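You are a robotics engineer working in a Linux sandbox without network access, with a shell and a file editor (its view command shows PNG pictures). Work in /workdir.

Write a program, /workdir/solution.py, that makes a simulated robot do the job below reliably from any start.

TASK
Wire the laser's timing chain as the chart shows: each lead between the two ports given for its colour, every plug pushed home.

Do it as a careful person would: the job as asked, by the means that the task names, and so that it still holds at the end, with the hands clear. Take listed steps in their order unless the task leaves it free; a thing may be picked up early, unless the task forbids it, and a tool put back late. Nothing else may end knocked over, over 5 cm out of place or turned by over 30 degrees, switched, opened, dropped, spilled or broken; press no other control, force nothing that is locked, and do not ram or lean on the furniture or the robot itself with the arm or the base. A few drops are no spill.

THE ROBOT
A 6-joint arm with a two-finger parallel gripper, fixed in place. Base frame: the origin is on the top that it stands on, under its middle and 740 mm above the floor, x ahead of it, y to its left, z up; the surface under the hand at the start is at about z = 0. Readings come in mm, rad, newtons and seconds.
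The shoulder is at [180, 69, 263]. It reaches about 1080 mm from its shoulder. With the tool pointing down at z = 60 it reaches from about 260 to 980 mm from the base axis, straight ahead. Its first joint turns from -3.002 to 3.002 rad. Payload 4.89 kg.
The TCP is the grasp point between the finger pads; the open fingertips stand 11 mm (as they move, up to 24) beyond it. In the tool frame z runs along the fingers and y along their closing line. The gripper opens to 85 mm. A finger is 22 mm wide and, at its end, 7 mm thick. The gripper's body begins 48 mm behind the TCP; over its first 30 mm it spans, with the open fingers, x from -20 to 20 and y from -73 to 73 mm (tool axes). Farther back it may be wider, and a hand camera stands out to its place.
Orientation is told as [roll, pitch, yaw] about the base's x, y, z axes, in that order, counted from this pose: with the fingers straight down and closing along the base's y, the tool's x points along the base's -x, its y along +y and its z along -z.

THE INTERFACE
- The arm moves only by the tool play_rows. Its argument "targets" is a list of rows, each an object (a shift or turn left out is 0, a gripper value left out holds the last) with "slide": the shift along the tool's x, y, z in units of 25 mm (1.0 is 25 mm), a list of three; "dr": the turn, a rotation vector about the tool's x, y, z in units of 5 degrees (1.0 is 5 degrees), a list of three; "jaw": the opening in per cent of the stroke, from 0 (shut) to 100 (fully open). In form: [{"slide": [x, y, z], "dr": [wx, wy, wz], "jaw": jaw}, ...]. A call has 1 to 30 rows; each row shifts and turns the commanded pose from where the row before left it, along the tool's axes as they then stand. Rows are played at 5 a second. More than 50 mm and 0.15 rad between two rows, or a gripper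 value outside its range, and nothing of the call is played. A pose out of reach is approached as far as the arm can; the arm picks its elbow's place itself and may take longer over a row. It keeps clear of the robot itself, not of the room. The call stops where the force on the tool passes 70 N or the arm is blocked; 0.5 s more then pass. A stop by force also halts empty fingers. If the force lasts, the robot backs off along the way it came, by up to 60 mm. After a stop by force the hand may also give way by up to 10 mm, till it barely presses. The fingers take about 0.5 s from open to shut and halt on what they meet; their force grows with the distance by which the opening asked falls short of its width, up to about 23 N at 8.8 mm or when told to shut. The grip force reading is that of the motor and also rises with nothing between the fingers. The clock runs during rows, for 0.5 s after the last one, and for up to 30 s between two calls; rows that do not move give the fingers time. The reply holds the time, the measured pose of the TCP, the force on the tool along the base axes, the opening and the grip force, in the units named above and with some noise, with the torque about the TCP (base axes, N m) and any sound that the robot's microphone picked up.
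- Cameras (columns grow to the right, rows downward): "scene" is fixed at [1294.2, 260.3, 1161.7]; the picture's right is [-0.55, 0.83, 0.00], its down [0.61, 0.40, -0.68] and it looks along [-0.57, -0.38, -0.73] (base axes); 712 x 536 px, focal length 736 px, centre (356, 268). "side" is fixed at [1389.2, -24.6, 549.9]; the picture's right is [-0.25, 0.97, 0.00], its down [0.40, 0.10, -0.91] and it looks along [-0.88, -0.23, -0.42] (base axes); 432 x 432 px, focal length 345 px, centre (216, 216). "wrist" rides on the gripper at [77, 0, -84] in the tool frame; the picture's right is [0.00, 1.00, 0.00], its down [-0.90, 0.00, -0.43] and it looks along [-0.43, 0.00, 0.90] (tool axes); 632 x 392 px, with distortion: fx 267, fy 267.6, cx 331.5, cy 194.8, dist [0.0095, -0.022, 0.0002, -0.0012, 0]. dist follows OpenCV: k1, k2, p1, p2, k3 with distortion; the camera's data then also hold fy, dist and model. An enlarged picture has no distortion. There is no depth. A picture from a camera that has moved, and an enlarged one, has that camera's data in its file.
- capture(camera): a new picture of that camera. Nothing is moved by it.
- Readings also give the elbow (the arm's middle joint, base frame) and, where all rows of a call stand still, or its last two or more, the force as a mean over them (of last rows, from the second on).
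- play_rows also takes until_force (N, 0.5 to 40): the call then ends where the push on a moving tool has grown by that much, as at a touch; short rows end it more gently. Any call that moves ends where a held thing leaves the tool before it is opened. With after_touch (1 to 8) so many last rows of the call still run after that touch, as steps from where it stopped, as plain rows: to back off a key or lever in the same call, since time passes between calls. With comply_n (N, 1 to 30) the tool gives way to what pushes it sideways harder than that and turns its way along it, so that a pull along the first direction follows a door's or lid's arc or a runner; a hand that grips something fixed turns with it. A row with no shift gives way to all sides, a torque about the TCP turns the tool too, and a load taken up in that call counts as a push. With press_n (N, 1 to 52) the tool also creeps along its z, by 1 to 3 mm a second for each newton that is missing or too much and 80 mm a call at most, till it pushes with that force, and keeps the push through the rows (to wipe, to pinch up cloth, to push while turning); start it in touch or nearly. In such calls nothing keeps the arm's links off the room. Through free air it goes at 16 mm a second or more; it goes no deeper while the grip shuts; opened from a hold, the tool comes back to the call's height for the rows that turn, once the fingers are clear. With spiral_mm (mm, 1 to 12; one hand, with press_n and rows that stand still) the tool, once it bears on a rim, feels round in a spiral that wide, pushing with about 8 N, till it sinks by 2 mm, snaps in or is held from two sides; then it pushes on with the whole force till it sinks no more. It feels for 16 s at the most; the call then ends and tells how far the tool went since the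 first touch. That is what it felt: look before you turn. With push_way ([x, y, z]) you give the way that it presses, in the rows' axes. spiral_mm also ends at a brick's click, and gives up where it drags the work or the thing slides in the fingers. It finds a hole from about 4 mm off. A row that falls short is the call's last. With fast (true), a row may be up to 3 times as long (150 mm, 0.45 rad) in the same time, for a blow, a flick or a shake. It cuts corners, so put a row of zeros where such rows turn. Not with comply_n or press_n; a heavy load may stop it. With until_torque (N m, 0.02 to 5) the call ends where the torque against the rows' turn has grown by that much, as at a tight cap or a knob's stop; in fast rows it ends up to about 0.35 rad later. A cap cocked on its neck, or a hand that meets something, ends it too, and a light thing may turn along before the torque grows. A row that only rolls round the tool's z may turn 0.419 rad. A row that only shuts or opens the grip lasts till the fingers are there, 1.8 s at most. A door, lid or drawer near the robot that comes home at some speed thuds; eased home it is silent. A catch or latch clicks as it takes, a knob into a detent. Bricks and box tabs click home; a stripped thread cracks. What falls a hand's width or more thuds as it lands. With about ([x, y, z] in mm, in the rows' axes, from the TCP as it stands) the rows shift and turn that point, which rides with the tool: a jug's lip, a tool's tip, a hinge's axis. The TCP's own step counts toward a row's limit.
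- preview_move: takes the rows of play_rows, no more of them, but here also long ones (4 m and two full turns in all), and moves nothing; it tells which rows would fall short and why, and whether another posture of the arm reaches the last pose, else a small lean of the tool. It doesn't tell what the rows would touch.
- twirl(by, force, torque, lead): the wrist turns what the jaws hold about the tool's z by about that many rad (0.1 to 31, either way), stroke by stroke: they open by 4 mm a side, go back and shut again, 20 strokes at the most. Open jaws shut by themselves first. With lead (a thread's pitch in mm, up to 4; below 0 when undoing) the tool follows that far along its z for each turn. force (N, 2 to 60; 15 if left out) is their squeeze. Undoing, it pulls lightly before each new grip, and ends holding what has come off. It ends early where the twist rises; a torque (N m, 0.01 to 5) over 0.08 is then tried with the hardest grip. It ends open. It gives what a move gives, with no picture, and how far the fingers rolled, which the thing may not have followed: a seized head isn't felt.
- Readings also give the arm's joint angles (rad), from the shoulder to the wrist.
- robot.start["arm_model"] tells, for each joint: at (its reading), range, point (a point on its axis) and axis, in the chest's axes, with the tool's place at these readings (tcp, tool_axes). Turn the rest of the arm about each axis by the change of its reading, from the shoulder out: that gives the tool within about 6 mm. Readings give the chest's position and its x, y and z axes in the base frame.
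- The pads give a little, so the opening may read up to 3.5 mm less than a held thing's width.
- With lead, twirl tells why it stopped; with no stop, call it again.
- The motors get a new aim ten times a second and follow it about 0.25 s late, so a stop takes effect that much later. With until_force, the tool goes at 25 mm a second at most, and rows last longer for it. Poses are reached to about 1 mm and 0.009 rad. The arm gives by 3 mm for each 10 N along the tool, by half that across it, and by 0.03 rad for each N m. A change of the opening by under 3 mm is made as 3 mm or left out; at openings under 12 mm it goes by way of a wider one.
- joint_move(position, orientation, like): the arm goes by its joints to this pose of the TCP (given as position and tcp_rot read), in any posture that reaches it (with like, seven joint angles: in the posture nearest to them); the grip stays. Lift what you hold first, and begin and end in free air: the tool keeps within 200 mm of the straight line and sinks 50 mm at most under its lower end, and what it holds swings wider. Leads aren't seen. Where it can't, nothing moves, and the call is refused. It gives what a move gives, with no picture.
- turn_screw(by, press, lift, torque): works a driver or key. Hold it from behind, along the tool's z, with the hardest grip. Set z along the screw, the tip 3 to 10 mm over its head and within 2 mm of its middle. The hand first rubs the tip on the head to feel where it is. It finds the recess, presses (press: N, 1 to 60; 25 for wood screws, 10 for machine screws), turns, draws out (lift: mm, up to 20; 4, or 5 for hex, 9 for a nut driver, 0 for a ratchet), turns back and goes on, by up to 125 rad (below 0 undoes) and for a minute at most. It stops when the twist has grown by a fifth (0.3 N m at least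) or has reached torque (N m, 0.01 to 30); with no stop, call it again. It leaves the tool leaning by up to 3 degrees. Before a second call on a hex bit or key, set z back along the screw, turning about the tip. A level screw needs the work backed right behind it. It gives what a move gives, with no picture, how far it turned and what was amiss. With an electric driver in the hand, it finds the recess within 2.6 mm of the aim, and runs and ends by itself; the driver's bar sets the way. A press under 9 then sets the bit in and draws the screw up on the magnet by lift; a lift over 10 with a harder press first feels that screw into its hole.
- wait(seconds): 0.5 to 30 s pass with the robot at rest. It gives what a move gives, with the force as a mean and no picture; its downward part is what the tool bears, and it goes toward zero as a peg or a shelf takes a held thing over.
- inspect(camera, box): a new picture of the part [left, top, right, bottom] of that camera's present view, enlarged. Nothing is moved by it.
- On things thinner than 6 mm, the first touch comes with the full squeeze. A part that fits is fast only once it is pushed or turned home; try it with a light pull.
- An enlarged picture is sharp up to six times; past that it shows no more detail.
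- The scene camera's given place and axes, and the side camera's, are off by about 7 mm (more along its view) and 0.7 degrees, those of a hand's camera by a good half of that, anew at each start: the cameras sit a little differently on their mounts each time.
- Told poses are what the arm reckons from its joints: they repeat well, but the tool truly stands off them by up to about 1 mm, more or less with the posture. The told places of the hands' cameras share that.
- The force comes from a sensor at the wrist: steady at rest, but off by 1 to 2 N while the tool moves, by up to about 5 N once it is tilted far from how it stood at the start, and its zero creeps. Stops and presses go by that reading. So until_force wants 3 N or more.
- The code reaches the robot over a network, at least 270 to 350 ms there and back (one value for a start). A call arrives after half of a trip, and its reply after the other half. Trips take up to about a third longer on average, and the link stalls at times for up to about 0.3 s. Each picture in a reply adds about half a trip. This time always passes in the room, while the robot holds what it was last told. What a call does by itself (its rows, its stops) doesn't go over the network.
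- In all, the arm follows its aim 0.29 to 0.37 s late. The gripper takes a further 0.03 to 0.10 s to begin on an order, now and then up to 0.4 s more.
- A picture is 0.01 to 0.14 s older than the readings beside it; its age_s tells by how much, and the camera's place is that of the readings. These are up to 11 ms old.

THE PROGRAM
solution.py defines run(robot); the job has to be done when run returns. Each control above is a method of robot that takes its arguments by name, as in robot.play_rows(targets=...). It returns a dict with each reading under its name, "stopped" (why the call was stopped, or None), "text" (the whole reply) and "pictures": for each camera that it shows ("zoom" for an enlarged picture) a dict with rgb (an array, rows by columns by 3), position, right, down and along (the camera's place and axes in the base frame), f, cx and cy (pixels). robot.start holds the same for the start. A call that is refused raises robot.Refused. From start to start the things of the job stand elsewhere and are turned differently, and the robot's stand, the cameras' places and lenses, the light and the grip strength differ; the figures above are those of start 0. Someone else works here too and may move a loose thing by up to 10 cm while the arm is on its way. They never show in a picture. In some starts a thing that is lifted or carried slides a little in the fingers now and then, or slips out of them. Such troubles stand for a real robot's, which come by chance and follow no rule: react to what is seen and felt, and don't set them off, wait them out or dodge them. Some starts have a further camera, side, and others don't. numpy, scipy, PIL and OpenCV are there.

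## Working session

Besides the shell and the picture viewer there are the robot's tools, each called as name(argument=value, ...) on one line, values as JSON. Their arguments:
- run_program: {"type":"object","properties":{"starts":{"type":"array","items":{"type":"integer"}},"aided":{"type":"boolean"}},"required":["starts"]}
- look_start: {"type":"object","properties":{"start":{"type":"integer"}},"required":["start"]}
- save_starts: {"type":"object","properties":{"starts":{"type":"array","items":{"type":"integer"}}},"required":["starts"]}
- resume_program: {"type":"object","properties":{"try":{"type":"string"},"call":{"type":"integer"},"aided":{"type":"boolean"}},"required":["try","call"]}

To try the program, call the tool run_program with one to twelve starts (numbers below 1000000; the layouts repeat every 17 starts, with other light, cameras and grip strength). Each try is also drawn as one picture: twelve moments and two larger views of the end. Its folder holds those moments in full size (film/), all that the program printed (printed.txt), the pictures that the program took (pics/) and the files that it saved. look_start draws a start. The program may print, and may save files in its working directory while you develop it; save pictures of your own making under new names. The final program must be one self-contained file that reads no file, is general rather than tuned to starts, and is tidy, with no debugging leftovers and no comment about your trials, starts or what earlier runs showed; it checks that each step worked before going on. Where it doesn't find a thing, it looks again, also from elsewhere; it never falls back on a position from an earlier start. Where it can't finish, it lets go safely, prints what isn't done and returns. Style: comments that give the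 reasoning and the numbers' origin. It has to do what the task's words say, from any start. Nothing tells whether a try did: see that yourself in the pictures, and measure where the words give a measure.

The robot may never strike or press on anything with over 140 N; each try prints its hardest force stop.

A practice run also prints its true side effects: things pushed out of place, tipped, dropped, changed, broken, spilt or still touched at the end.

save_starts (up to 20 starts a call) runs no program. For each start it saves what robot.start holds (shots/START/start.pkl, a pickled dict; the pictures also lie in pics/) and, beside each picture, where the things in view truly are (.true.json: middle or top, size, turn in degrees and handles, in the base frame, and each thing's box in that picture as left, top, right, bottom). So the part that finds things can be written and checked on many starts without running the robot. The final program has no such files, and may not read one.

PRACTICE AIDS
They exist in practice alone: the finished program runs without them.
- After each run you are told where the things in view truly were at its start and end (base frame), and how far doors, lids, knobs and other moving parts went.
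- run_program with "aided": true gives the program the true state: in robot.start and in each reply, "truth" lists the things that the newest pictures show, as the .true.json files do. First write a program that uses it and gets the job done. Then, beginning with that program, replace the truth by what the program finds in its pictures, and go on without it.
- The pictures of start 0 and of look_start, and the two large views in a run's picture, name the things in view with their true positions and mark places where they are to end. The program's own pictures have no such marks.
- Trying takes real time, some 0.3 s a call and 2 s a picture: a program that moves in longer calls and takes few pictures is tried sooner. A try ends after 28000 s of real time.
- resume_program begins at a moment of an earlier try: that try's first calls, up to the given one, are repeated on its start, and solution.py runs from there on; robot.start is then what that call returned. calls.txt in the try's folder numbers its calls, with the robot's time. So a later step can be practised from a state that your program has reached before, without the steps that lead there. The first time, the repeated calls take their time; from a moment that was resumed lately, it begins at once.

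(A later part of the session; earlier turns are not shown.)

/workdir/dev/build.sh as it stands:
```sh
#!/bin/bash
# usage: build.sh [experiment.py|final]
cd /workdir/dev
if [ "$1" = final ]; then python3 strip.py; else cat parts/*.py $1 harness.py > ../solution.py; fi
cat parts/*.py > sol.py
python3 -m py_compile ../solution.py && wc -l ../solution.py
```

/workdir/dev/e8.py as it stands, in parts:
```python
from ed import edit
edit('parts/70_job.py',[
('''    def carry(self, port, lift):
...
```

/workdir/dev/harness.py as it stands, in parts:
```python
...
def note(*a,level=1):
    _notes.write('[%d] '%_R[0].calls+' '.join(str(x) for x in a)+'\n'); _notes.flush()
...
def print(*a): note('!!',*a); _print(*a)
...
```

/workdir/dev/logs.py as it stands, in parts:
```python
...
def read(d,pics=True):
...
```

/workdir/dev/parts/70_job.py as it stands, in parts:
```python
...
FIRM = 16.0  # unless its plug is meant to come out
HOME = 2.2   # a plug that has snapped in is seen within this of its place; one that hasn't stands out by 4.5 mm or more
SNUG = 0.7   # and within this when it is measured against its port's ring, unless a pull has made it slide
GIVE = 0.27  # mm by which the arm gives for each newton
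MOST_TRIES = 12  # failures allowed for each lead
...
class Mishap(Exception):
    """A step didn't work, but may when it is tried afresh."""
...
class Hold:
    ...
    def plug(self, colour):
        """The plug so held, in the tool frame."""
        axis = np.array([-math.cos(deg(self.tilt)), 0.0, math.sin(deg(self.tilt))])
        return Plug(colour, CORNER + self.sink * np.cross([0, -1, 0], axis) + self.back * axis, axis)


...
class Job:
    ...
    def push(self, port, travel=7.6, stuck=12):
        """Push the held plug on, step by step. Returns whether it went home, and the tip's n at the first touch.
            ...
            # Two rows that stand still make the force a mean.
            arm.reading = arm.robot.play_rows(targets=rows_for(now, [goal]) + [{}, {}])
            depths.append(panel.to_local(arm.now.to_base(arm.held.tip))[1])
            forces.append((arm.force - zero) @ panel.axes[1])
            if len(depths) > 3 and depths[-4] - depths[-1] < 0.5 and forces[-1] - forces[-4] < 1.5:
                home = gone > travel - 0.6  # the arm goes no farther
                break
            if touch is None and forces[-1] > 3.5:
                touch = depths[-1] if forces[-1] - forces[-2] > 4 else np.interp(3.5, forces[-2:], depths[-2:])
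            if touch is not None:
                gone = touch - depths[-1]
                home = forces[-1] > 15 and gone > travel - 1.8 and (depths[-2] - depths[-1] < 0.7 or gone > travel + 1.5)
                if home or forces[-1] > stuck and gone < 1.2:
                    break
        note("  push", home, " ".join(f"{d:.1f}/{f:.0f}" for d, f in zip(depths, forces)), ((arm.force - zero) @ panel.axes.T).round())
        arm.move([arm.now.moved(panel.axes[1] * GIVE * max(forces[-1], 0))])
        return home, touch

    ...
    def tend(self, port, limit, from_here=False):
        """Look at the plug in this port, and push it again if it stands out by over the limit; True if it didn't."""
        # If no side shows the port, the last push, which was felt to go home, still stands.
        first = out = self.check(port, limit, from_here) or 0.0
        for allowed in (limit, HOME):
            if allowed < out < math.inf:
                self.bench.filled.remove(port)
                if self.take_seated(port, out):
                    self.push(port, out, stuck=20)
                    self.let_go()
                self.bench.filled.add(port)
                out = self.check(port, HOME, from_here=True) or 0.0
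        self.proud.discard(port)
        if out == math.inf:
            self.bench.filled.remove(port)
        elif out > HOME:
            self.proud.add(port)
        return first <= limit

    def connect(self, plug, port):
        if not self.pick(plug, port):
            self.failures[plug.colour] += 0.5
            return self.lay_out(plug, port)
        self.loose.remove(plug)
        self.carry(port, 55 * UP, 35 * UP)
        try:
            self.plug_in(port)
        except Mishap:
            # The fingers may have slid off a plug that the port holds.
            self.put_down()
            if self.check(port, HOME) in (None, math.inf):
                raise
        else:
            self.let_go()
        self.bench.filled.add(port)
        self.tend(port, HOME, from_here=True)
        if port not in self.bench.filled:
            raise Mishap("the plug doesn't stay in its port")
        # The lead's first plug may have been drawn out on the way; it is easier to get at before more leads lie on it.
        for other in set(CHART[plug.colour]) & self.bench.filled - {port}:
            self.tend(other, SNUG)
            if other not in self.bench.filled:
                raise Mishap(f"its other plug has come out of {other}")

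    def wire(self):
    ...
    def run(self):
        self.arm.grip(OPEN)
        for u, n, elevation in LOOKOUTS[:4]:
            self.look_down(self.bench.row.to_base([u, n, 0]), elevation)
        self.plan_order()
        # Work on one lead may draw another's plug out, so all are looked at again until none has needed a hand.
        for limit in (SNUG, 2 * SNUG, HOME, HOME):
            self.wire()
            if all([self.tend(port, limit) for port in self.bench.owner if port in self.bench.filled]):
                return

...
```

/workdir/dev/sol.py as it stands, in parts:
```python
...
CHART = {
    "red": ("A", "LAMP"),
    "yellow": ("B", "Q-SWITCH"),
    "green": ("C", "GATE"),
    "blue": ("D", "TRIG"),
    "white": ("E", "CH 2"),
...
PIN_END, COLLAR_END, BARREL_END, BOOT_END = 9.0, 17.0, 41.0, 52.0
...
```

```bash
cd /workdir/dev; f=$(find ../runs/048_start5124 -name notes.txt); awk '/== red LAMP/{p=1} /== (white|blue|green|orange|yellow)/{p=0} p' $f | cut -c1-230; echo; for f in $(find ../runs/0[34]* -name notes.txt); do sed '/FORCED/,$d' $f | grep -B2 -A2 -E "push (True|False) -[2-9]" | grep -E "push (True|False) -|sits" | cut -c1-170 | sed -E "s|^\[[0-9]+\] +|$(echo $f | cut -d/ -f3) |; s/\] \[.*/]/"; done | tail -60
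```

```text
[139] == red LAMP [-41.  91.] -96 0.98 {'yellow', 'orange'}
[143]   measured [ 504.4 -213.5    6.6] 0.8 2 [1.   1.   1.   1.   0.81 0.86 0.93]
[143]   hold Hold(tilt=20, back=38, sink=5.5) 0 0
[149]   held [ 0.3 -0.4  0.2] 0.6 0.58 12.8 34.5
[149]   ports [[0.2, 0.0, 0.6]]
[150]   start [0.5 3.  0.3] [0.2 3.  0.6] 0.0 [5. 5.] None False
[167]   push True 3.1/0 1.9/-0 -0.0/1 -0.9/4 -2.1/5 -3.3/8 -3.7/9 -3.8/11 -4.1/12 -4.6/14 -5.0/16 -5.4/18 -5.7/19 -5.8/22 -6.9/23 -7.7/23 -8.2/23 [-6. 23.  0.]
[171]   sits LAMP [0.8 3.  0.1] [1.   0.45 1.   1.   0.62 1.   1.  ]
[171]   out LAMP 3.0
[173]   sits LAMP [0.5 2.8 0.3] [1.   0.64 1.   1.   0.77 0.86 0.86]
[173]   out LAMP 3.8
[184]   push True -5.9/0 -5.9/3 -5.9/7 -5.9/10 -6.0/13 -6.3/15 -7.1/16 -7.2/18 [-2. 18.  2.]
[188]   sits LAMP [ 0.5  1.8 -0.1] [1.   0.18 1.   1.   0.62 1.   1.  ]
[188]   out LAMP 1.8
[190]   sits A [ 0.4 -0.9  0.3] [1.   1.   1.   0.92 0.92 0.86 1.  ]
[190]   out A -0.2

030_start412 sits GATE [0.8 2.9 0.7]
030_start412 sits GATE [0.3 3.  0.8]
030_start412 push True -6.1/0 -6.1/5 -6.3/9 -8.2/9 -9.3/9 -9.4/15 -9.4/19 -10.6/22 -10.9/24 [-0. 24.  4.]
030_start412 sits GATE [0.5 1.2 1.4]
030_start412 sits MONITOR [ 0.8 -0.2  1. ]
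035_start1007 sits MONITOR [1.  1.1 1.7]
035_start1007 sits MONITOR [0.3 1.  1.2]
035_start1007 push True -7.8/0 -7.8/6 -7.9/9 -8.0/15 -8.1/19 -9.4/20 -9.9/24 [ 1. 24.  2.]
035_start1007 sits MONITOR [1.2 0.1 1.8]
035_start1007 sits CH 1 [0.5 0.1 0.6]
035_start58 sits D [0.6 1.2 0.4]
035_start58 sits D [0.5 1.7 0.5]
035_start58 push True -8.0/0 -8.0/6 -8.6/9 -8.8/14 -8.7/18 -8.8/21 [-1. 21.  3.]
035_start58 sits D [0.3 0.3 0.7]
035_start58 sits E [0.4 2.5 0.6]
035_start58 sits E [0.4 3.3 0.6]
035_start58 push True -5.9/0 -6.0/6 -6.7/9 -9.1/9 -9.2/10 -9.3/15 -9.3/21 [-1. 21.  2.]
035_start58 sits E [ 0.2 -0.9  0.5]
035_start58 sits GATE [ 0.9 -0.7  0.4]
038_start3013 sits C [ 0.8  1.9 -0.2]
038_start3013 sits C [-0.   1.8  0.1]
038_start3013 push True -7.3/0 -7.3/3 -7.7/8 -9.3/8 -9.6/11 -9.7/16 -10.0/19 [-2. 19.  2.]
038_start3013 sits C [ 0.6 -0.2  0.5]
038_start3013 sits D [ 0.8 -0.5  0.6]
040_start3011 sits E [0.1 1.6 1.1]
040_start3011 sits E [0.8 1.7 0.9]
040_start3011 push True -6.8/0 -6.9/4 -7.1/9 -8.2/9 -8.3/13 -8.3/14 -8.4/16 [ 4. 16.  2.]
040_start3011 sits E [0.2 0.9 1.2]
040_start3011 sits GATE [ 0.5 -0.8  0.4]
040_start3014 sits D [0.3 2.2 0.3]
040_start3014 sits D [0.1 2.4 0.1]
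040_start3014 push True -6.3/0 -6.3/6 -7.2/8 -7.8/9 -8.6/11 -8.6/14 -8.7/16 [-1. 16.  3.]
040_start3014 sits D [0.7 0.5 0.6]
040_start3014 sits E [ 0.4 -0.1  0.9]
045_start4053 sits D [0.  6.9 1.6]
045_start4053 sits D [0.5 5.4 0.8]
045_start4053 push True -4.0/0 -3.9/4 -4.0/10 -4.1/12 -4.6/15 -4.9/17 -4.9/19 -5.1/22 -8.9/15 -8.9/16 [-0. 16.  3.]
045_start4053 sits D [-0.1  1.1  1.5]
048_start5124 sits LAMP [0.5 2.8 0.3]
048_start5124 push True -5.9/0 -5.9/3 -5.9/7 -5.9/10 -6.0/13 -6.3/15 -7.1/16 -7.2/18 [-2. 18.  2.]
048_start5124 sits LAMP [ 0.5  1.8 -0.1]
048_start5124 sits LAMP [-0.9  2.   0.5]
048_start5124 push False -5.6/0 -5.6/3 -5.6/6 -5.8/12 -6.0/13 -6.2/16 -6.3/18 -6.4/20 [-1. 20.  2.]
048_start5124 sits LAMP [1.  1.2 0. ]
048_start5124 sits GATE [0.3 0.8 0.7]
048_start5124 push True -7.4/0 -7.3/4 -8.2/9 -8.6/11 -8.6/12 -8.6/16 [ 1. 16.  3.]
048_start5124 sits GATE [0.5 0.3 1.2]
048_start5124 sits LAMP [-0.8  1.4  0.5]
048_start5124 push True -6.4/0 -6.4/3 -6.5/6 -8.2/9 -8.7/9 -9.5/10 -9.6/13 -9.5/14 -9.6/16 [-4. 16.  2.]
048_start5124 sits LAMP [ 0.8 -1.5  0.1]
```

```bash
cd /workdir/dev; cat ed.py; python3 - <<'EOF'
from ed import edit
import inspect
p='parts/70_job.py'
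s=open(p).read()
def rep(a,b):
    global s
    assert s.count(a)==1,(s.count(a),a)
    s=s.replace(a,b)
rep('''HOME = 2.2   # a plug that has snapped in is seen within this of its place; one that hasn't stands out by 4.5 mm or more
SNUG = 0.7   # and within this when it is measured against its port's ring, unless a pull has made it slide
''','''SNUG = 0.7   # from above, against its port's ring, a plug that is home is seen within this of its place
HOME = 1.5   # and within this from any side; one that hasn't snapped in stands out by 2 mm or more
''')
rep('''                touch = depths[-1] if forces[-1] - forces[-2] > 4 else np.interp(3.5, forces[-2:], depths[-2:])
''','''                hard = forces[-1] - forces[-2] > 4
                touch = depths[-1] if hard else np.interp(3.5, forces[-2:], depths[-2:])
                if hard and touch > -3:
                    travel = PIN_END  # the pin has met the port's rim, and may yet slip in by its whole length
''')
rep('''                    self.push(port, out, stuck=20)
''','''                    self.push(port, out + 1, stuck=20)  # better too far than short: the force limit ends it
''')
rep('''        # The lead's first plug may have been drawn out on the way; it is easier to get at before more leads lie on it.
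        for other in set(CHART[plug.colour]) & self.bench.filled - {port}:
            self.tend(other, SNUG)
            if other not in self.bench.filled:
                raise Mishap(f"its other plug has come out of {other}")
''','''        # A finished lead gets a good look, as its plugs are easier to get at before their neighbours are in.
        for end in CHART[plug.colour] if self.bench.filled.issuperset(CHART[plug.colour]) else ():
            self.tend(end, SNUG)
            if end not in self.bench.filled:
                raise Mishap(f"its plug has come out of {end}")
''')
rep('''(SNUG, 2 * SNUG, HOME, HOME)''','''(SNUG, SNUG, HOME, HOME)''')
open(p,'w').write(s)
EOF
cat > exp_repush.py <<'EOF'

# experiment: push the oscilloscope's plugs again right after their lead is finished, as if they stood 1.5 mm out
_tend = Job.tend
_done = set()
def _forced(self, port, limit, from_here=False):
    if limit == SNUG and port in ("TRIG", "CH 2", "CH 1") and port not in _done:
        _done.add(port)
        real, first = Job.check, [True]
        def check(self, port, limit, from_here=False):
            out = real(self, port, limit, from_here)
            if first and out is not None and out < 1.5:
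                first.pop(); return 1.4
            return out
        Job.check = check
        note("FORCED", port)
        try: return _tend(self, port, limit, from_here)
        finally: Job.check = real; note("ENDFORCED")
    return _tend(self, port, limit, from_here)
Job.tend = _forced
EOF
./build.sh exp_repush.py
```

```text
def edit(p,pairs):
    s=open(p).read()
    for a,b in pairs:
        if isinstance(a,tuple):
            i=s.index(a[0]); j=s.index(a[1],i); s=s[:i]+b+s[j:]
        else:
            assert s.count(a)==1,(s.count(a),a); s=s.replace(a,b)
    open(p,'w').write(s)
2061 ../solution.py
```

run_program(starts=[5124,5141,5158,5138,5155,5136], aided=true)

```text
start 5124: the program ran to its end; ended at 1443 s after 828 calls; force stops 0; side effects: none; picture: runs/049_start5124/film.png
truly, at the start (base frame, mm): green lead middle [838.0, -11.0, 3.0]; green plug middle [681.0, 18.0, 7.0], turned -82.0 degrees; green plug middle [679.0, -25.0, 7.0], turned 77.0 degrees; white lead middle [245.0, -24.0, 3.0]; white plug middle [386.0, 59.0, 7.0], turned -79.0 degrees; white plug middle [396.0, 17.0, 7.0], turned 107.0 degrees; red lead middle [622.0, -248.0, 3.0]; red plug middle [468.0, -211.0, 7.0], turned 78.0 degrees; red plug middle [459.0, -253.0, 7.0], turned 34.0 degrees; orange lead middle [317.0, -2.0, 4.0]; orange plug middle [471.0, -51.0, 6.0], turned -113.0 degrees; orange plug middle [449.0, -89.0, 7.0], turned -112.0 degrees; yellow lead middle [815.0, -228.0, 3.0]; yellow plug middle [658.0, -193.0, 7.0], turned -53.0 degrees; yellow plug middle [656.0, -246.0, 7.0], turned 114.0 degrees; blue lead middle [236.0, -205.0, 3.0]
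truly, at the end (base frame, mm): green lead middle [465.0, -147.0, 16.0]; green plug middle [370.0, -288.0, 40.0], turned 175.0 degrees; green plug middle [545.0, -288.0, 40.0], turned 20.0 degrees; white lead middle [296.0, -204.0, 18.0]; white plug middle [154.0, -255.0, 40.0], turned -11.0 degrees; white plug middle [455.0, -288.0, 40.0], turned 6.0 degrees; red lead middle [744.0, -248.0, 20.0]; red plug middle [815.0, -288.0, 40.0], turned 5.0 degrees; red plug middle [635.0, -288.0, 40.0], turned -1.0 degrees; orange lead middle [253.0, -205.0, 17.0]; orange plug middle [208.0, -266.0, 40.0], turned -11.0 degrees; orange plug middle [310.0, -288.0, 40.0], turned 1.0 degrees; yellow lead middle [742.0, -194.0, 15.0]; yellow plug middle [755.0, -288.0, 40.0], turned 24.0 degrees; yellow plug middle [590.0, -288.0, 40.0], turned 5.0 degrees; blue lead middle [310.0, -191.0, 14.0]
orange lead to MONITOR: the fingers came down on something
Not done: no plug is home in TRIG.
real 1046 s, cpu 154 s

start 5141: the program ran to its end; ended at 1193 s after 625 calls; force stops 0; side effects: none; picture: runs/049_start5141/film.png
truly, at the start (base frame, mm): green lead middle [838.0, -11.0, 3.0]; green plug middle [681.0, 18.0, 7.0], turned -82.0 degrees; green plug middle [679.0, -25.0, 7.0], turned 77.0 degrees; white lead middle [245.0, -24.0, 3.0]; white plug middle [386.0, 59.0, 7.0], turned -79.0 degrees; white plug middle [396.0, 17.0, 7.0], turned 107.0 degrees; red lead middle [622.0, -248.0, 3.0]; red plug middle [468.0, -211.0, 7.0], turned 78.0 degrees; red plug middle [459.0, -253.0, 7.0], turned 34.0 degrees; orange lead middle [317.0, -2.0, 4.0]; orange plug middle [471.0, -51.0, 6.0], turned -113.0 degrees; orange plug middle [449.0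, -89.0, 7.0], turned -112.0 degrees; yellow lead middle [815.0, -228.0, 3.0]; yellow plug middle [658.0, -193.0, 7.0], turned -53.0 degrees; yellow plug middle [656.0, -246.0, 7.0], turned 114.0 degrees; blue lead middle [236.0, -205.0, 3.0]
truly, at the end (base frame, mm): green lead middle [461.0, -152.0, 20.0]; green plug middle [370.0, -288.0, 40.0], turned -15.0 degrees; green plug middle [545.0, -288.0, 40.0], turned 147.0 degrees; white lead middle [296.0, -186.0, 21.0]; white plug middle [154.0, -255.0, 40.0], turned -11.0 degrees; white plug middle [455.0, -288.0, 40.0], turned 10.0 degrees; red lead middle [744.0, -249.0, 19.0]; red plug middle [815.0, -288.0, 40.0], turned -1.0 degrees; red plug middle [635.0, -288.0, 40.0], turned -1.0 degrees; orange lead middle [250.0, -163.0, 20.0]; orange plug middle [208.0, -266.0, 40.0], turned 165.0 degrees; orange plug middle [310.0, -288.0, 40.0], turned 179.0 degrees; yellow lead middle [742.0, -194.0, 15.0]; yellow plug middle [755.0, -288.0, 40.0], turned 175.0 degrees; yellow plug middle [590.0, -288.0, 40.0], turned 8.0 degrees; blue lead middle [276.0, -200.0, 17.0]
orange lead to CH 1: the fingers came down on something
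All twelve plugs are home.
real 869 s, cpu 83 s

start 5158: the program ran to its end; ended at 1264 s after 647 calls; force stops 0; side effects: none; picture: runs/049_start5158/film.png
truly, at the start (base frame, mm): green lead middle [838.0, -11.0, 3.0]; green plug middle [681.0, 18.0, 7.0], turned -82.0 degrees; green plug middle [679.0, -25.0, 7.0], turned 77.0 degrees; white lead middle [245.0, -24.0, 3.0]; white plug middle [386.0, 59.0, 7.0], turned -79.0 degrees; white plug middle [396.0, 17.0, 7.0], turned 107.0 degrees; red lead middle [622.0, -248.0, 3.0]; red plug middle [468.0, -211.0, 7.0], turned 78.0 degrees; red plug middle [459.0, -253.0, 7.0], turned 34.0 degrees; orange lead middle [317.0, -2.0, 4.0]; orange plug middle [471.0, -51.0, 6.0], turned -113.0 degrees; orange plug middle [449.0, -89.0, 7.0], turned -112.0 degrees; yellow lead middle [815.0, -228.0, 3.0]; yellow plug middle [658.0, -193.0, 7.0], turned -53.0 degrees; yellow plug middle [656.0, -246.0, 7.0], turned 114.0 degrees; blue lead middle [236.0, -205.0, 3.0]
truly, at the end (base frame, mm): green lead middle [456.0, -153.0, 19.0]; green plug middle [370.0, -288.0, 40.0], turned -180.0 degrees; green plug middle [545.0, -288.0, 40.0], turned 13.0 degrees; white lead middle [290.0, -214.0, 16.0]; white plug middle [154.0, -255.0, 40.0], turned -12.0 degrees; white plug middle [455.0, -288.0, 40.0], turned 7.0 degrees; red lead middle [778.0, -237.0, 13.0]; red plug middle [815.0, -288.0, 40.0], turned 5.0 degrees; red plug middle [635.0, -288.0, 40.0], turned 1.0 degrees; orange lead middle [225.0, -201.0, 14.0]; orange plug middle [208.0, -266.0, 40.0], turned -11.0 degrees; orange plug middle [310.0, -288.0, 40.0], turned 1.0 degrees; yellow lead middle [734.0, -194.0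, 14.0]; yellow plug middle [755.0, -288.0, 40.0], turned 6.0 degrees; yellow plug middle [590.0, -288.0, 40.0], turned 11.0 degrees; blue lead middle [277.0, -215.0, 19.0]
white lead to CH 2: the lead is caught
white lead to CH 2: the plug is not where it was seen
All twelve plugs are home.
real 894 s, cpu 83 s

start 5138: the program ran to its end; ended at 1222 s after 635 calls; force stops 1, the hardest at 70 N; side effects: none; picture: runs/049_start5138/film.png
truly, at the start (base frame, mm): green lead middle [505.0, -556.0, 3.0]; green plug middle [432.0, -413.0, 7.0], turned -135.0 degrees; green plug middle [397.0, -438.0, 7.0], turned 24.0 degrees; white lead middle [198.0, -111.0, 3.0]; white plug middle [288.0, -243.0, 7.0], turned 36.0 degrees; white plug middle [250.0, -262.0, 7.0], turned -162.0 degrees; red lead middle [297.0, -598.0, 3.0]; red plug middle [241.0, -444.0, 6.0], turned 26.0 degrees; red plug middle [205.0, -471.0, 6.0], turned 26.0 degrees; orange lead middle [111.0, -240.0, 3.0]; orange plug middle [232.0, -345.0, 7.0], turned 50.0 degrees; orange plug middle [199.0, -374.0, 7.0], turned -148.0 degrees; yellow lead middle [325.0, -775.0, 3.0]; yellow plug middle [309.0, -615.0, 7.0], turned 7.0 degrees; yellow plug middle [266.0, -626.0, 7.0], turned -133.0 degrees; blue lead middle [-44.0, -316.0, 3.0]
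truly, at the end (base frame, mm): green lead middle [218.0, -434.0, 20.0]; green plug middle [58.0, -465.0, 40.0], turned -44.0 degrees; green plug middle [182.0, -589.0, 40.0], turned -27.0 degrees; white lead middle [31.0, -334.0, 19.0]; white plug middle [-95.0, -314.0, 40.0], turned -45.0 degrees; white plug middle [118.0, -525.0, 40.0], turned 132.0 degrees; red lead middle [408.0, -696.0, 16.0]; red plug middle [373.0, -780.0, 40.0], turned 129.0 degrees; red plug middle [246.0, -653.0, 40.0], turned 123.0 degrees; orange lead middle [81.0, -276.0, 21.0]; orange plug middle [15.0, -423.0, 39.0], turned 149.0 degrees; orange plug middle [-56.0, -353.0, 39.0], turned 139.0 degrees; yellow lead middle [339.0, -712.0, 10.0]; yellow plug middle [330.0, -737.0, 40.0], turned 63.0 degrees; yellow plug middle [214.0, -621.0, 40.0], turned -44.0 degrees; blue lead middle [23.0, -356.0, 23.0]
blue lead to TRIG: the fingers came down on something
All twelve plugs are home.
real 821 s, cpu 82 s

start 5155: the program ran to its end; ended at 1021 s after 565 calls; force stops 0; side effects: none; picture: runs/049_start5155/film.png
truly, at the start (base frame, mm): green lead middle [505.0, -556.0, 3.0]; green plug middle [432.0, -413.0, 7.0], turned -135.0 degrees; green plug middle [397.0, -438.0, 7.0], turned 24.0 degrees; white lead middle [198.0, -111.0, 3.0]; white plug middle [288.0, -243.0, 7.0], turned 36.0 degrees; white plug middle [250.0, -262.0, 7.0], turned -162.0 degrees; red lead middle [297.0, -598.0, 3.0]; red plug middle [241.0, -444.0, 6.0], turned 26.0 degrees; red plug middle [205.0, -471.0, 6.0], turned 26.0 degrees; orange lead middle [111.0, -240.0, 3.0]; orange plug middle [232.0, -345.0, 7.0], turned 50.0 degrees; orange plug middle [199.0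, -374.0, 7.0], turned -148.0 degrees; yellow lead middle [325.0, -775.0, 3.0]; yellow plug middle [309.0, -615.0, 7.0], turned 7.0 degrees; yellow plug middle [266.0, -626.0, 7.0], turned -133.0 degrees; blue lead middle [-44.0, -316.0, 3.0]
truly, at the end (base frame, mm): green lead middle [224.0, -441.0, 25.0]; green plug middle [58.0, -466.0, 40.0], turned 127.0 degrees; green plug middle [182.0, -589.0, 40.0], turned -37.0 degrees; white lead middle [52.0, -326.0, 30.0]; white plug middle [-94.0, -314.0, 40.0], turned -45.0 degrees; white plug middle [118.0, -525.0, 40.0], turned 131.0 degrees; red lead middle [408.0, -696.0, 16.0]; red plug middle [373.0, -780.0, 40.0], turned 130.0 degrees; red plug middle [246.0, -653.0, 40.0], turned 130.0 degrees; orange lead middle [79.0, -276.0, 16.0]; orange plug middle [-55.0, -353.0, 40.0], turned -45.0 degrees; orange plug middle [15.0, -423.0, 40.0], turned -32.0 degrees; yellow lead middle [338.0, -715.0, 10.0]; yellow plug middle [330.0, -737.0, 40.0], turned -40.0 degrees; yellow plug middle [214.0, -621.0, 40.0], turned -44.0 degrees; blue lead middle [32.0, -367.0, 15.0]
All twelve plugs are home.
real 727 s, cpu 69 s

start 5136: the program ran to its end; ended at 1148 s after 662 calls; force stops 0; side effects: none; picture: runs/049_start5136/film.png
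truly, at the start (base frame, mm): green lead middle [699.0, 75.0, 3.0]; green plug middle [556.0, 2.0, 7.0], turned -45.0 degrees; green plug middle [581.0, -33.0, 7.0], turned 114.0 degrees; white lead middle [254.0, -31.0, 3.0]; white plug middle [414.0, -33.0, 7.0], turned 90.0 degrees; white plug middle [407.0, -76.0, 7.0], turned -108.0 degrees; red lead middle [648.0, -178.0, 3.0]; red plug middle [490.0, -152.0, 7.0], turned -82.0 degrees; red plug middle [489.0, -195.0, 7.0], turned 78.0 degrees; orange lead middle [167.0, -181.0, 3.0]; orange plug middle [320.0, -132.0, 7.0], turned 109.0 degrees; orange plug middle [327.0, -175.0, 7.0], turned -89.0 degrees; yellow lead middle [726.0, -287.0, 3.0]; yellow plug middle [576.0, -256.0, 7.0], turned -103.0 degrees; yellow plug middle [563.0, -297.0, 7.0], turned 69.0 degrees; blue lead middle [192.0, -314.0, 3.0]
truly, at the end (base frame, mm): green lead middle [408.0, -201.0, 20.0]; green plug middle [320.0, -338.0, 40.0], turned -179.0 degrees; green plug middle [495.0, -338.0, 40.0], turned 6.0 degrees; white lead middle [249.0, -202.0, 17.0]; white plug middle [405.0, -338.0, 40.0], turned -179.0 degrees; white plug middle [105.0, -338.0, 40.0], turned 179.0 degrees; red lead middle [671.0, -198.0, 17.0]; red plug middle [765.0, -338.0, 40.0], turned 1.0 degrees; red plug middle [585.0, -338.0, 40.0], turned 3.0 degrees; orange lead middle [166.0, -206.0, 14.0]; orange plug middle [160.0, -338.0, 40.0], turned 3.0 degrees; orange plug middle [260.0, -338.0, 40.0], turned 121.0 degrees; yellow lead middle [637.0, -204.0, 16.0]; yellow plug middle [705.0, -338.0, 40.0], turned 174.0 degrees; yellow plug middle [540.0, -338.0, 40.0], turned 2.0 degrees; blue lead middle [228.0, -291.0, 26.0]
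blue lead to TRIG: the lead is caught
blue lead to TRIG: the port can't be reached with the plug held so
white lead to CH 2: the port can't be reached with the plug held so
white lead to CH 2: the port can't be reached with the plug held so
All twelve plugs are home.
real 776 s, cpu 85 s
```

```bash
cd /workdir/dev; f=$(find ../runs/049_start5124 -name notes.txt); awk '/== blue TRIG/{p=1} /== (white|red|green|orange|yellow)/{p=0} p' $f | cut -c1-230 | tail -42; grep "out TRIG" $f | tr '\n' ' '; echo; for r in 5141 5158 5138 5155 5136; do echo "-- $r"; sed -n '/ FORCED/,/ENDFORCED/p' $(find ../runs/049_start$r -name notes.txt) | grep -vE "sits|ENDF" | cut -c1-150; done
```

```text
[259]   push False 1.1/0 0.1/2 0.1/8 0.2/12 [ 1. 12.  2.]
[262]   held [ 0.4  0.1 -0.1] -0.1 0.42 12.8 33.1
[263]   start [3.4 0.8 0.3] [1.3 1.  0. ] -0.3 [1.9 1.7] None False
[268]   push False 0.8/0 -0.6/1 -0.6/8 -0.6/10 -0.6/12 [ 1. 12.  3.]
[271]   held [-0.   0.   0.4] -0.8 0.44 12.8 33.5
[272]   start [-1.4  1.3  0.5] [1.3 1.  0. ] -0.3 [-0.1 -0.9] None False
[286]   push True 1.3/0 0.0/2 -1.3/5 -2.4/6 -3.5/8 -3.8/13 -3.9/13 -3.9/17 -4.1/21 -4.6/24 -5.0/26 -6.2/27 -8.1/27 -8.3/26 [-1. 26.  6.]
[291]   sits TRIG [0.6 6.4 1.5] [1.   0.09 0.23 0.5  0.23 0.29 0.86]
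[293]   sits TRIG [0.4 5.4 0.4] [0.36 0.27 1.   0.   0.   0.   0.  ]
[296]   sits TRIG [0.7 5.6 0.4] [0.55 0.45 1.   0.   0.08 0.   0.14]
[296]   out TRIG 5.7
[298]   sits TRIG [-0.3  5.4  0. ] [1.   1.   1.   0.08 1.   0.86 0.14]
[298]   out TRIG 5.5
[301]   sits TRIG [-0.1  5.3  0.2] [1.   0.91 1.   0.17 1.   0.86 0.  ]
[301]   out TRIG 5.5
[304]   sits TRIG [0.8 5.5 0.4] [0.36 0.27 1.   0.   0.   0.   0.  ]
[307]   sits TRIG [0.5 5.9 1.2] [0.55 0.45 1.   0.   0.   0.   0.  ]
[307]   out TRIG 5.8
[310]   sits TRIG [0.7 5.9 0.9] [0.55 0.55 1.   0.   0.08 0.   0.  ]
[310]   out TRIG 5.8
[313]   sits TRIG [0.5 5.4 0.6] [0.27 0.27 1.   0.   0.   0.   0.  ]
[316]   sits TRIG [0.8 5.4 0.2] [0.55 0.45 1.   0.   0.   0.   0.  ]
[316]   out TRIG 5.7
[319]   sits D [ 0.7 -0.3 -0.1] [1.   1.   1.   1.   0.85 0.86 1.  ]
[319]   out D -0.2
[319] FORCED TRIG
[321]   sits TRIG [0.  5.7 0.6] [0.36 0.09 1.   0.   0.   0.   0.  ]
[324]   sits TRIG [0.7 5.9 0. ] [0.55 0.55 1.   0.   0.   0.14 0.  ]
[324]   out TRIG 5.8
[326]   sits TRIG [-0.2  5.5  0. ] [1.   1.   1.   0.08 1.   1.   0.14]
[326]   out TRIG 5.6
[329]   sits TRIG [-0.1  5.5  0.1] [1.   1.   1.   0.08 1.   0.86 0.14]
[329]   out TRIG 5.5
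[332]   sits TRIG [0.  5.3 0.1] [0.36 0.27 1.   0.   0.   0.   0.  ]
[335]   sits TRIG [0.9 5.6 0.4] [0.55 0.45 1.   0.   0.   0.   0.29]
[335]   out TRIG 5.8
[338]   sits TRIG [ 0.5  5.6 -0. ] [0.55 0.45 1.   0.   0.   0.   0.  ]
[338]   out TRIG 5.8
[341]   sits TRIG [0.3 5.5 0.4] [0.45 0.27 1.   0.   0.   0.   0.  ]
[344]   sits TRIG [0.6 5.7 0.5] [0.55 0.45 1.   0.   0.   0.   0.  ]
[344]   out TRIG 5.8
[344] ENDFORCED
[296]   out TRIG 5.7 [298]   out TRIG 5.5 [301]   out TRIG 5.5 [307]   out TRIG 5.8 [310]   out TRIG 5.8 [316]   out TRIG 5.7 [324]   out TRIG 5.8 [326]   out TRIG 5.6 [329]   out TRIG 5.5 [335]   out TRIG 5.8 [338]   out TRIG 5.8 [344]   out TRIG 5.8 [672]   out TRIG 5.9 [674]   out TRIG 5.7 [675]   out TRIG 5.7 [681]   out TRIG 6.0 [682]   out TRIG 6.0 [688]   out TRIG 6.0 [718]   out TRIG 5.9 [720]   out TRIG 5.7 [721]   out TRIG 5.7 [727]   out TRIG 6.0 [728]   out TRIG 6.0 [734]   out TRIG 6.1 [762]   out TRIG 6.0 [764]   out TRIG 5.6 [765]   out TRIG 5.8 [771]   out TRIG 5.9 [772]   out TRIG 6.0 [780]   out TRIG 5.7 [808]   out TRIG 5.9 [810]   out TRIG 5.7 [811]   out TRIG 5.8 [819]   out TRIG 5.8 [820]   out TRIG 5.8 [826]   out TRIG 6.0 
-- 5141
[278] FORCED TRIG
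[280]   out TRIG -0.1
[290]   push False -7.2/0 -7.2/7 -7.2/12 -7.3/15 -7.2/17 -7.5/21 [ 3. 21.  3.]
[301]   out TRIG -0.0
[471] FORCED CH 2
[473]   out CH 2 -0.4
[483]   push False -7.6/0 -7.7/5 -7.8/11 -7.8/14 -7.9/17 -7.9/22 [ 3. 22.  3.]
[487]   out CH 2 0.8
[585] FORCED CH 1
[587]   out CH 1 -0.4
[596]   push False -7.1/0 -7.1/6 -7.1/10 -7.1/15 -7.2/20 -7.2/22 [ 3. 22.  4.]
[600]   out CH 1 0.2
-- 5158
[291] FORCED TRIG
[293]   out TRIG 0.1
[304]   push False -7.2/0 -7.2/5 -7.3/12 -7.4/15 -7.4/19 -7.5/21 [ 4. 21.  2.]
[315]   out TRIG 0.0
[507] FORCED CH 2
[510]   out CH 2 -0.0
[521]   push False -7.2/0 -7.3/4 -7.4/11 -7.4/11 -7.4/17 -7.5/19 -7.6/23 [ 3. 23.  3.]
[525]   out CH 2 0.2
[605] FORCED CH 1
[607]   out CH 1 -0.5
[617]   push True -7.3/0 -7.3/4 -7.4/8 -7.5/12 -7.5/15 -8.4/17 -8.9/18 [ 3. 18.  0.]
[621]   out CH 1 -0.7
-- 5138
[389] FORCED TRIG
[393]   out TRIG 2.8
[396]   out TRIG 1.7
[408]   push True -7.1/0 -7.2/5 -8.2/9 -9.7/9 -10.5/9 -10.6/14 -10.7/15 -10.7/18 [ 1. 18.  3.]
[413]   out TRIG -2.8
[481] FORCED CH 2
[485]   out CH 2 0.1
[495]   push False -7.9/0 -7.9/5 -7.9/9 -8.0/14 -8.1/19 -8.1/21 [ 4. 21.  4.]
[499]   out CH 2 -1.1
[588] FORCED CH 1
[591]   out CH 1 -0.9
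[601]   push False -7.2/0 -7.3/4 -7.3/11 -7.4/13 -7.4/19 -7.4/22 [ 1. 22.  4.]
[605]   out CH 1 -0.9
-- 5155
[338] FORCED TRIG
[341]   out TRIG -0.4
[352]   push True -6.9/0 -7.0/6 -7.0/13 -7.1/14 -7.2/19 -8.4/20 -9.0/21 [ 2. 21.  4.]
[357]   out TRIG 0.1
[430] FORCED CH 2
[434]   out CH 2 -0.2
[444]   push False -6.3/0 -6.3/7 -6.3/12 -6.5/17 -6.5/19 -6.8/21 [ 1. 21.  7.]
[448]   out CH 2 0.6
[518] FORCED CH 1
[521]   out CH 1 -0.8
[531]   push True -7.7/0 -7.6/6 -7.6/11 -7.7/14 -9.1/15 -9.2/15 [-4. 15.  0.]
[535]   out CH 1 -0.6
-- 5136
[260] FORCED TRIG
[263]   out TRIG -0.8
[273]   push False -7.5/0 -7.5/7 -7.5/12 -7.5/16 -7.6/18 -7.8/22 [-2. 22.  3.]
[278]   out TRIG -0.6
[523] FORCED CH 2
[526]   out CH 2 -0.5
[535]   push False -7.2/0 -7.2/5 -7.3/14 -7.1/19 -7.2/24 [ 3. 24.  2.]
[539]   out CH 2 -0.2
[620] FORCED CH 1
[622]   out CH 1 -0.4
[632]   push False -6.9/0 -6.9/6 -7.1/10 -7.1/14 -7.1/18 -7.1/18 -7.1/22 [ 3. 22.  4.]
[636]   out CH 1 -0.4
```

```bash
cd /workdir/dev; cat logs.py; python3 - <<'EOF'
import logs
L=logs.read('049_start5138',False)
for i,(n,kw,rep) in enumerate(L):
    if isinstance(rep,dict) and rep.get('stopped') and ('70' in str(rep['stopped']) or 'force' in str(rep['stopped']).lower() and 'until_force' not in kw):
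        print(i,n,{k:(v if k!='targets' else len(v)) for k,v in kw.items()},rep['stopped'],rep['position'],rep['ft_force'],rep['grip_width'])
EOF
```

```text
import pickle, cv2, numpy as np, sys
def read(d,pics=True):
    out=[]
    with open(f'/workdir/runs/{d}/log.pkl','rb') as f:
        while True:
            try: n,kw,rep=pickle.load(f)
            except Exception: break
            if pics and isinstance(rep,dict):
                for p in rep['pictures'].values(): p['rgb']=cv2.imdecode(p['rgb'],1)
            out.append((n,kw,rep))
    return out
if __name__=='__main__':
    L=read(sys.argv[1],False); a=int(sys.argv[2]); b=int(sys.argv[3]) if len(sys.argv)>3 else len(L)
    for i,(n,kw,rep) in list(enumerate(L))[a:b]:
        if isinstance(rep,str): print(i,n,'REFUSED',rep); continue
        if n=='preview_move': print(i,'preview',len(kw['targets']),rep['text'][:260]); continue
        if 'position' in rep: print(i,n,len(kw.get('targets',[])),{k:v for k,v in kw.items() if k!='targets'},'t',rep['clock'],rep['position'],rep['tcp_rot'],'F',rep['ft_force'],'w',rep['grip_width'],(rep['stopped'] or '')[:60],{k:v for k,v in rep.items() if k not in ('position','tcp_rot','ft_force','ft_torque','grip_width','gripper_force','clock','joint angles','elbow','chest position','chest axes','text','pictures','stopped','truth','mean force','arm_model') and 'joints allow' not in k})
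        else: print(i,n,kw)
383 play_rows {'targets': 3} stopped in row 3: the force on the tool passed its limit at 70 N (the readings are from after the stop); the commanded pose is now the measured one [-109.2, -282.7, 50.6] [0.0, 5.6, -2.1] 12.8
```

```bash
cd /workdir/dev; f=$(find ../runs/049_start5138 -name notes.txt); grep -E "costs" $f;  awk -F'[][]' '$2>=340 && $2<=415' $f | cut -c1-230; python3 logs.py 049_start5138 366 388 | cut -c1-230; echo; f=$(find ../runs/049_start5124 -name notes.txt); awk -F'[][]' '$2>=215 && $2<=264' $f | cut -c1-200
```

```text
[37] costs {'TRIG': 15.5, 'CH 2': 6.0, 'MONITOR': 1.0, 'CH 1': 3.0} {'CH 2': {'TRIG'}, 'CH 1': {'TRIG', 'CH 2'}}
[343] == blue TRIG [-188.  387.] 138 0.97 
[343]   laying [-189.  386.   30.] to [-62. 275.  32.] -40 skew 0 r 6.5 set()
[352] == blue TRIG [-61. 278.] 99 0.99 
[356]   measured [ 323.8 -360.5    7. ] -0.2 2 [0.95 1.   1.   0.96 0.81 1.   1.  ]
[357]   hold Hold(tilt=16, back=44, sink=5.5) 0 0
[364]   held [ 3.1  0.2 -0.7] -2.2 0.53 12.8 44.3
[364]   ports [[1.4, 0.0, -0.1]]
[365]   start [ 1.2  2.9 -0.1] [ 1.4  3.  -0.1] 0.0 [5. 5.] None False
[383]   push True 2.9/0 1.5/0 -0.0/0 -2.3/0 -3.6/2 -4.9/3 -5.6/6 -7.1/8 -7.6/11 -8.5/14 -10.6/12 -11.1/14 -11.9/13 -13.2/10 -14.7/12 -15.4/12 -15.5/15 -15.8/20 [ 2. 20.  6.]
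[387]   sits TRIG [ 0.1  0.6 -0.8] [1.   1.   1.   0.83 0.77 0.86 1.  ]
[387]   out TRIG 0.6
[389]   sits D [ 0.3 -0.5 -0.2] [1.   1.   1.   1.   0.92 0.86 1.  ]
[389]   out D -0.1
[389] FORCED TRIG
[393]   sits TRIG [-0.   1.8 -0.2] [1.   0.91 1.   1.   0.92 1.   1.  ]
[393]   out TRIG 2.8
[396]   sits TRIG [-0.9  1.7 -0.5] [1.   1.   1.   1.   0.85 1.   1.  ]
[396]   out TRIG 1.7
[408]   push True -7.1/0 -7.2/5 -8.2/9 -9.7/9 -10.5/9 -10.6/14 -10.7/15 -10.7/18 [ 1. 18.  3.]
[413]   sits TRIG [-0.  -2.8 -0.5] [1.   1.   1.   0.83 0.69 0.86 0.71]
[413]   out TRIG -2.8
[413] ENDFORCED
[415] == white E [-186.  297.] 72 0.93 {'orange'}
366 wait 0 {'seconds': 0.5} t 750.4 [-97.2, -269.3, 49.6] [-1.147, -0.103, -2.14] F [0.8, 0.0, -1.1] w 12.8  {}
367 play_rows 3 {} t 752.1 [-98.2, -270.2, 49.6] [-1.147, -0.103, -2.14] F [1.3, -0.1, -0.9] w 12.8  {}
368 play_rows 3 {} t 753.7 [-99.3, -271.3, 49.4] [-1.147, -0.103, -2.14] F [1.3, -0.2, -1.1] w 12.8  {}
369 play_rows 3 {} t 755.4 [-100.8, -273.0, 49.3] [-1.147, -0.103, -2.14] F [1.4, 0.2, -0.6] w 12.8  {}
370 play_rows 3 {} t 757.0 [-101.9, -273.8, 49.5] [-1.147, -0.103, -2.142] F [1.6, 2.0, 0.8] w 12.8  {}
371 play_rows 3 {} t 758.7 [-102.8, -274.8, 49.6] [-1.147, -0.101, -2.142] F [3.6, 2.6, 0.8] w 12.8  {}
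372 play_rows 3 {} t 760.2 [-103.2, -275.4, 49.5] [-1.147, -0.101, -2.144] F [4.3, 4.3, 1.0] w 12.8  {}
373 play_rows 3 {} t 761.9 [-104.5, -276.3, 49.6] [-1.147, -0.099, -2.145] F [7.6, 5.7, 1.3] w 12.8  {}
374 play_rows 3 {} t 763.5 [-104.8, -276.7, 49.7] [-1.147, -0.099, -2.147] F [9.2, 7.2, 1.7] w 12.8  {}
375 play_rows 3 {} t 765.2 [-105.4, -277.5, 49.9] [-1.147, -0.098, -2.147] F [10.3, 8.0, 2.1] w 12.8  {}
376 play_rows 3 {} t 766.8 [-107.2, -278.5, 49.6] [-1.145, -0.1, -2.145] F [7.1, 8.4, 0.8] w 12.8  {}
377 play_rows 3 {} t 768.4 [-107.6, -278.7, 49.5] [-1.147, -0.101, -2.14] F [7.4, 12.1, 1.5] w 12.8  {}
378 play_rows 3 {} t 770.0 [-108.0, -279.1, 49.6] [-1.147, -0.105, -2.133] F [6.3, 13.0, 1.9] w 12.8  {'heard': 'snap'}
379 play_rows 3 {} t 771.6 [-108.0, -280.9, 49.6] [-1.15, -0.103, -2.128] F [7.3, 13.2, -13.0] w 12.8  {}
380 play_rows 3 {} t 773.3 [-108.5, -282.0, 50.1] [-1.15, -0.108, -2.115] F [6.5, 3.7, 3.9] w 12.8  {}
381 play_rows 3 {} t 775.0 [-108.9, -282.4, 50.2] [-1.155, -0.112, -2.11] F [6.5, 7.4, 0.9] w 12.8  {}
382 play_rows 3 {} t 776.6 [-109.0, -282.5, 49.8] [-1.157, -0.108, -2.108] F [6.6, 21.6, -16.7] w 12.8  {}
383 play_rows 3 {} t 778.0 [-109.2, -282.7, 50.6] [-1.159, -0.11, -2.107] F [0.0, 5.6, -2.1] w 12.8 stopped in row 3: the force on the tool passed its limit at  {'stops so far': '1, the hardest at 70 N', 'stopped in row 3': 'the f
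384 play_rows 1 {} t 779.3 [-107.7, -281.3, 50.6] [-1.155, -0.114, -2.101] F [-10.2, -7.5, -3.5] w 12.8  {'stops so far': '1, the hardest at 70 N'}
385 play_rows 1 {} t 781.3 [-107.7, -281.2, 50.5] [-1.157, -0.115, -2.101] F [0.5, -0.5, -0.4] w 19.2  {'stops so far': '1, the hardest at 70 N'}
386 play_rows 6 {} t 783.5 [-80.6, -281.4, 99.1] [-1.15, -0.11, -2.107] F [0.3, 0.4, -1.3] w 19.2  {'stops so far': '1, the hardest at 70 N'}
387 inspect {'camera': 'wrist', 'box': [298, 145, 495, 267]}

[218]   measured [ 530.9 -235.2    5.9] 0.3 2 [1.   1.   1.   0.92 0.88 0.93 1.  ]
[219]   hold Hold(tilt=17, back=32.5, sink=2.4) 0 0
[227]   held [ 0.4 -0.6 -1.7] 3.1 0.45 12.8 33.7
[227]   ports []
[228]   start [ 1.9  1.2 -0.6] [1.3 1.  0. ] -4.2 [2.2 1.7] None False
[234]   push False 1.2/0 -0.2/1 -0.2/8 -0.1/8 -0.1/12 -0.4/16 [ 0. 16.  0.]
[237]   held [0.3 0.1 0.6] -1.5 0.46 12.8 33.4
[238]   start [ 1.7  0.8 -0. ] [1.3 1.  0. ] -3.0 [1.8 1.9] None False
[243]   push False 0.9/0 -0.1/-0 -0.4/7 -0.7/11 -0.9/14 [-1. 14.  3.]
[246]   held [0.1 0.2 0.8] -1.5 0.4 12.8 33.7
[247]   start [1.7 1.1 2.6] [1.3 1.  0. ] -1.2 [1.8 2.1] None False
[251]   push False 1.0/0 -0.5/2 -0.5/8 -0.6/12 [ 2. 12.  1.]
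[254]   held [-0.  -0.1  0.4] -0.7 0.43 12.8 33.3
[255]   start [ 1.2  1.  -1.6] [1.3 1.  0. ] -1.0 [0.7 0.3] None False
[259]   push False 1.1/0 0.1/2 0.1/8 0.2/12 [ 1. 12.  2.]
[262]   held [ 0.4  0.1 -0.1] -0.1 0.42 12.8 33.1
[263]   start [3.4 0.8 0.3] [1.3 1.  0. ] -0.3 [1.9 1.7] None False
```

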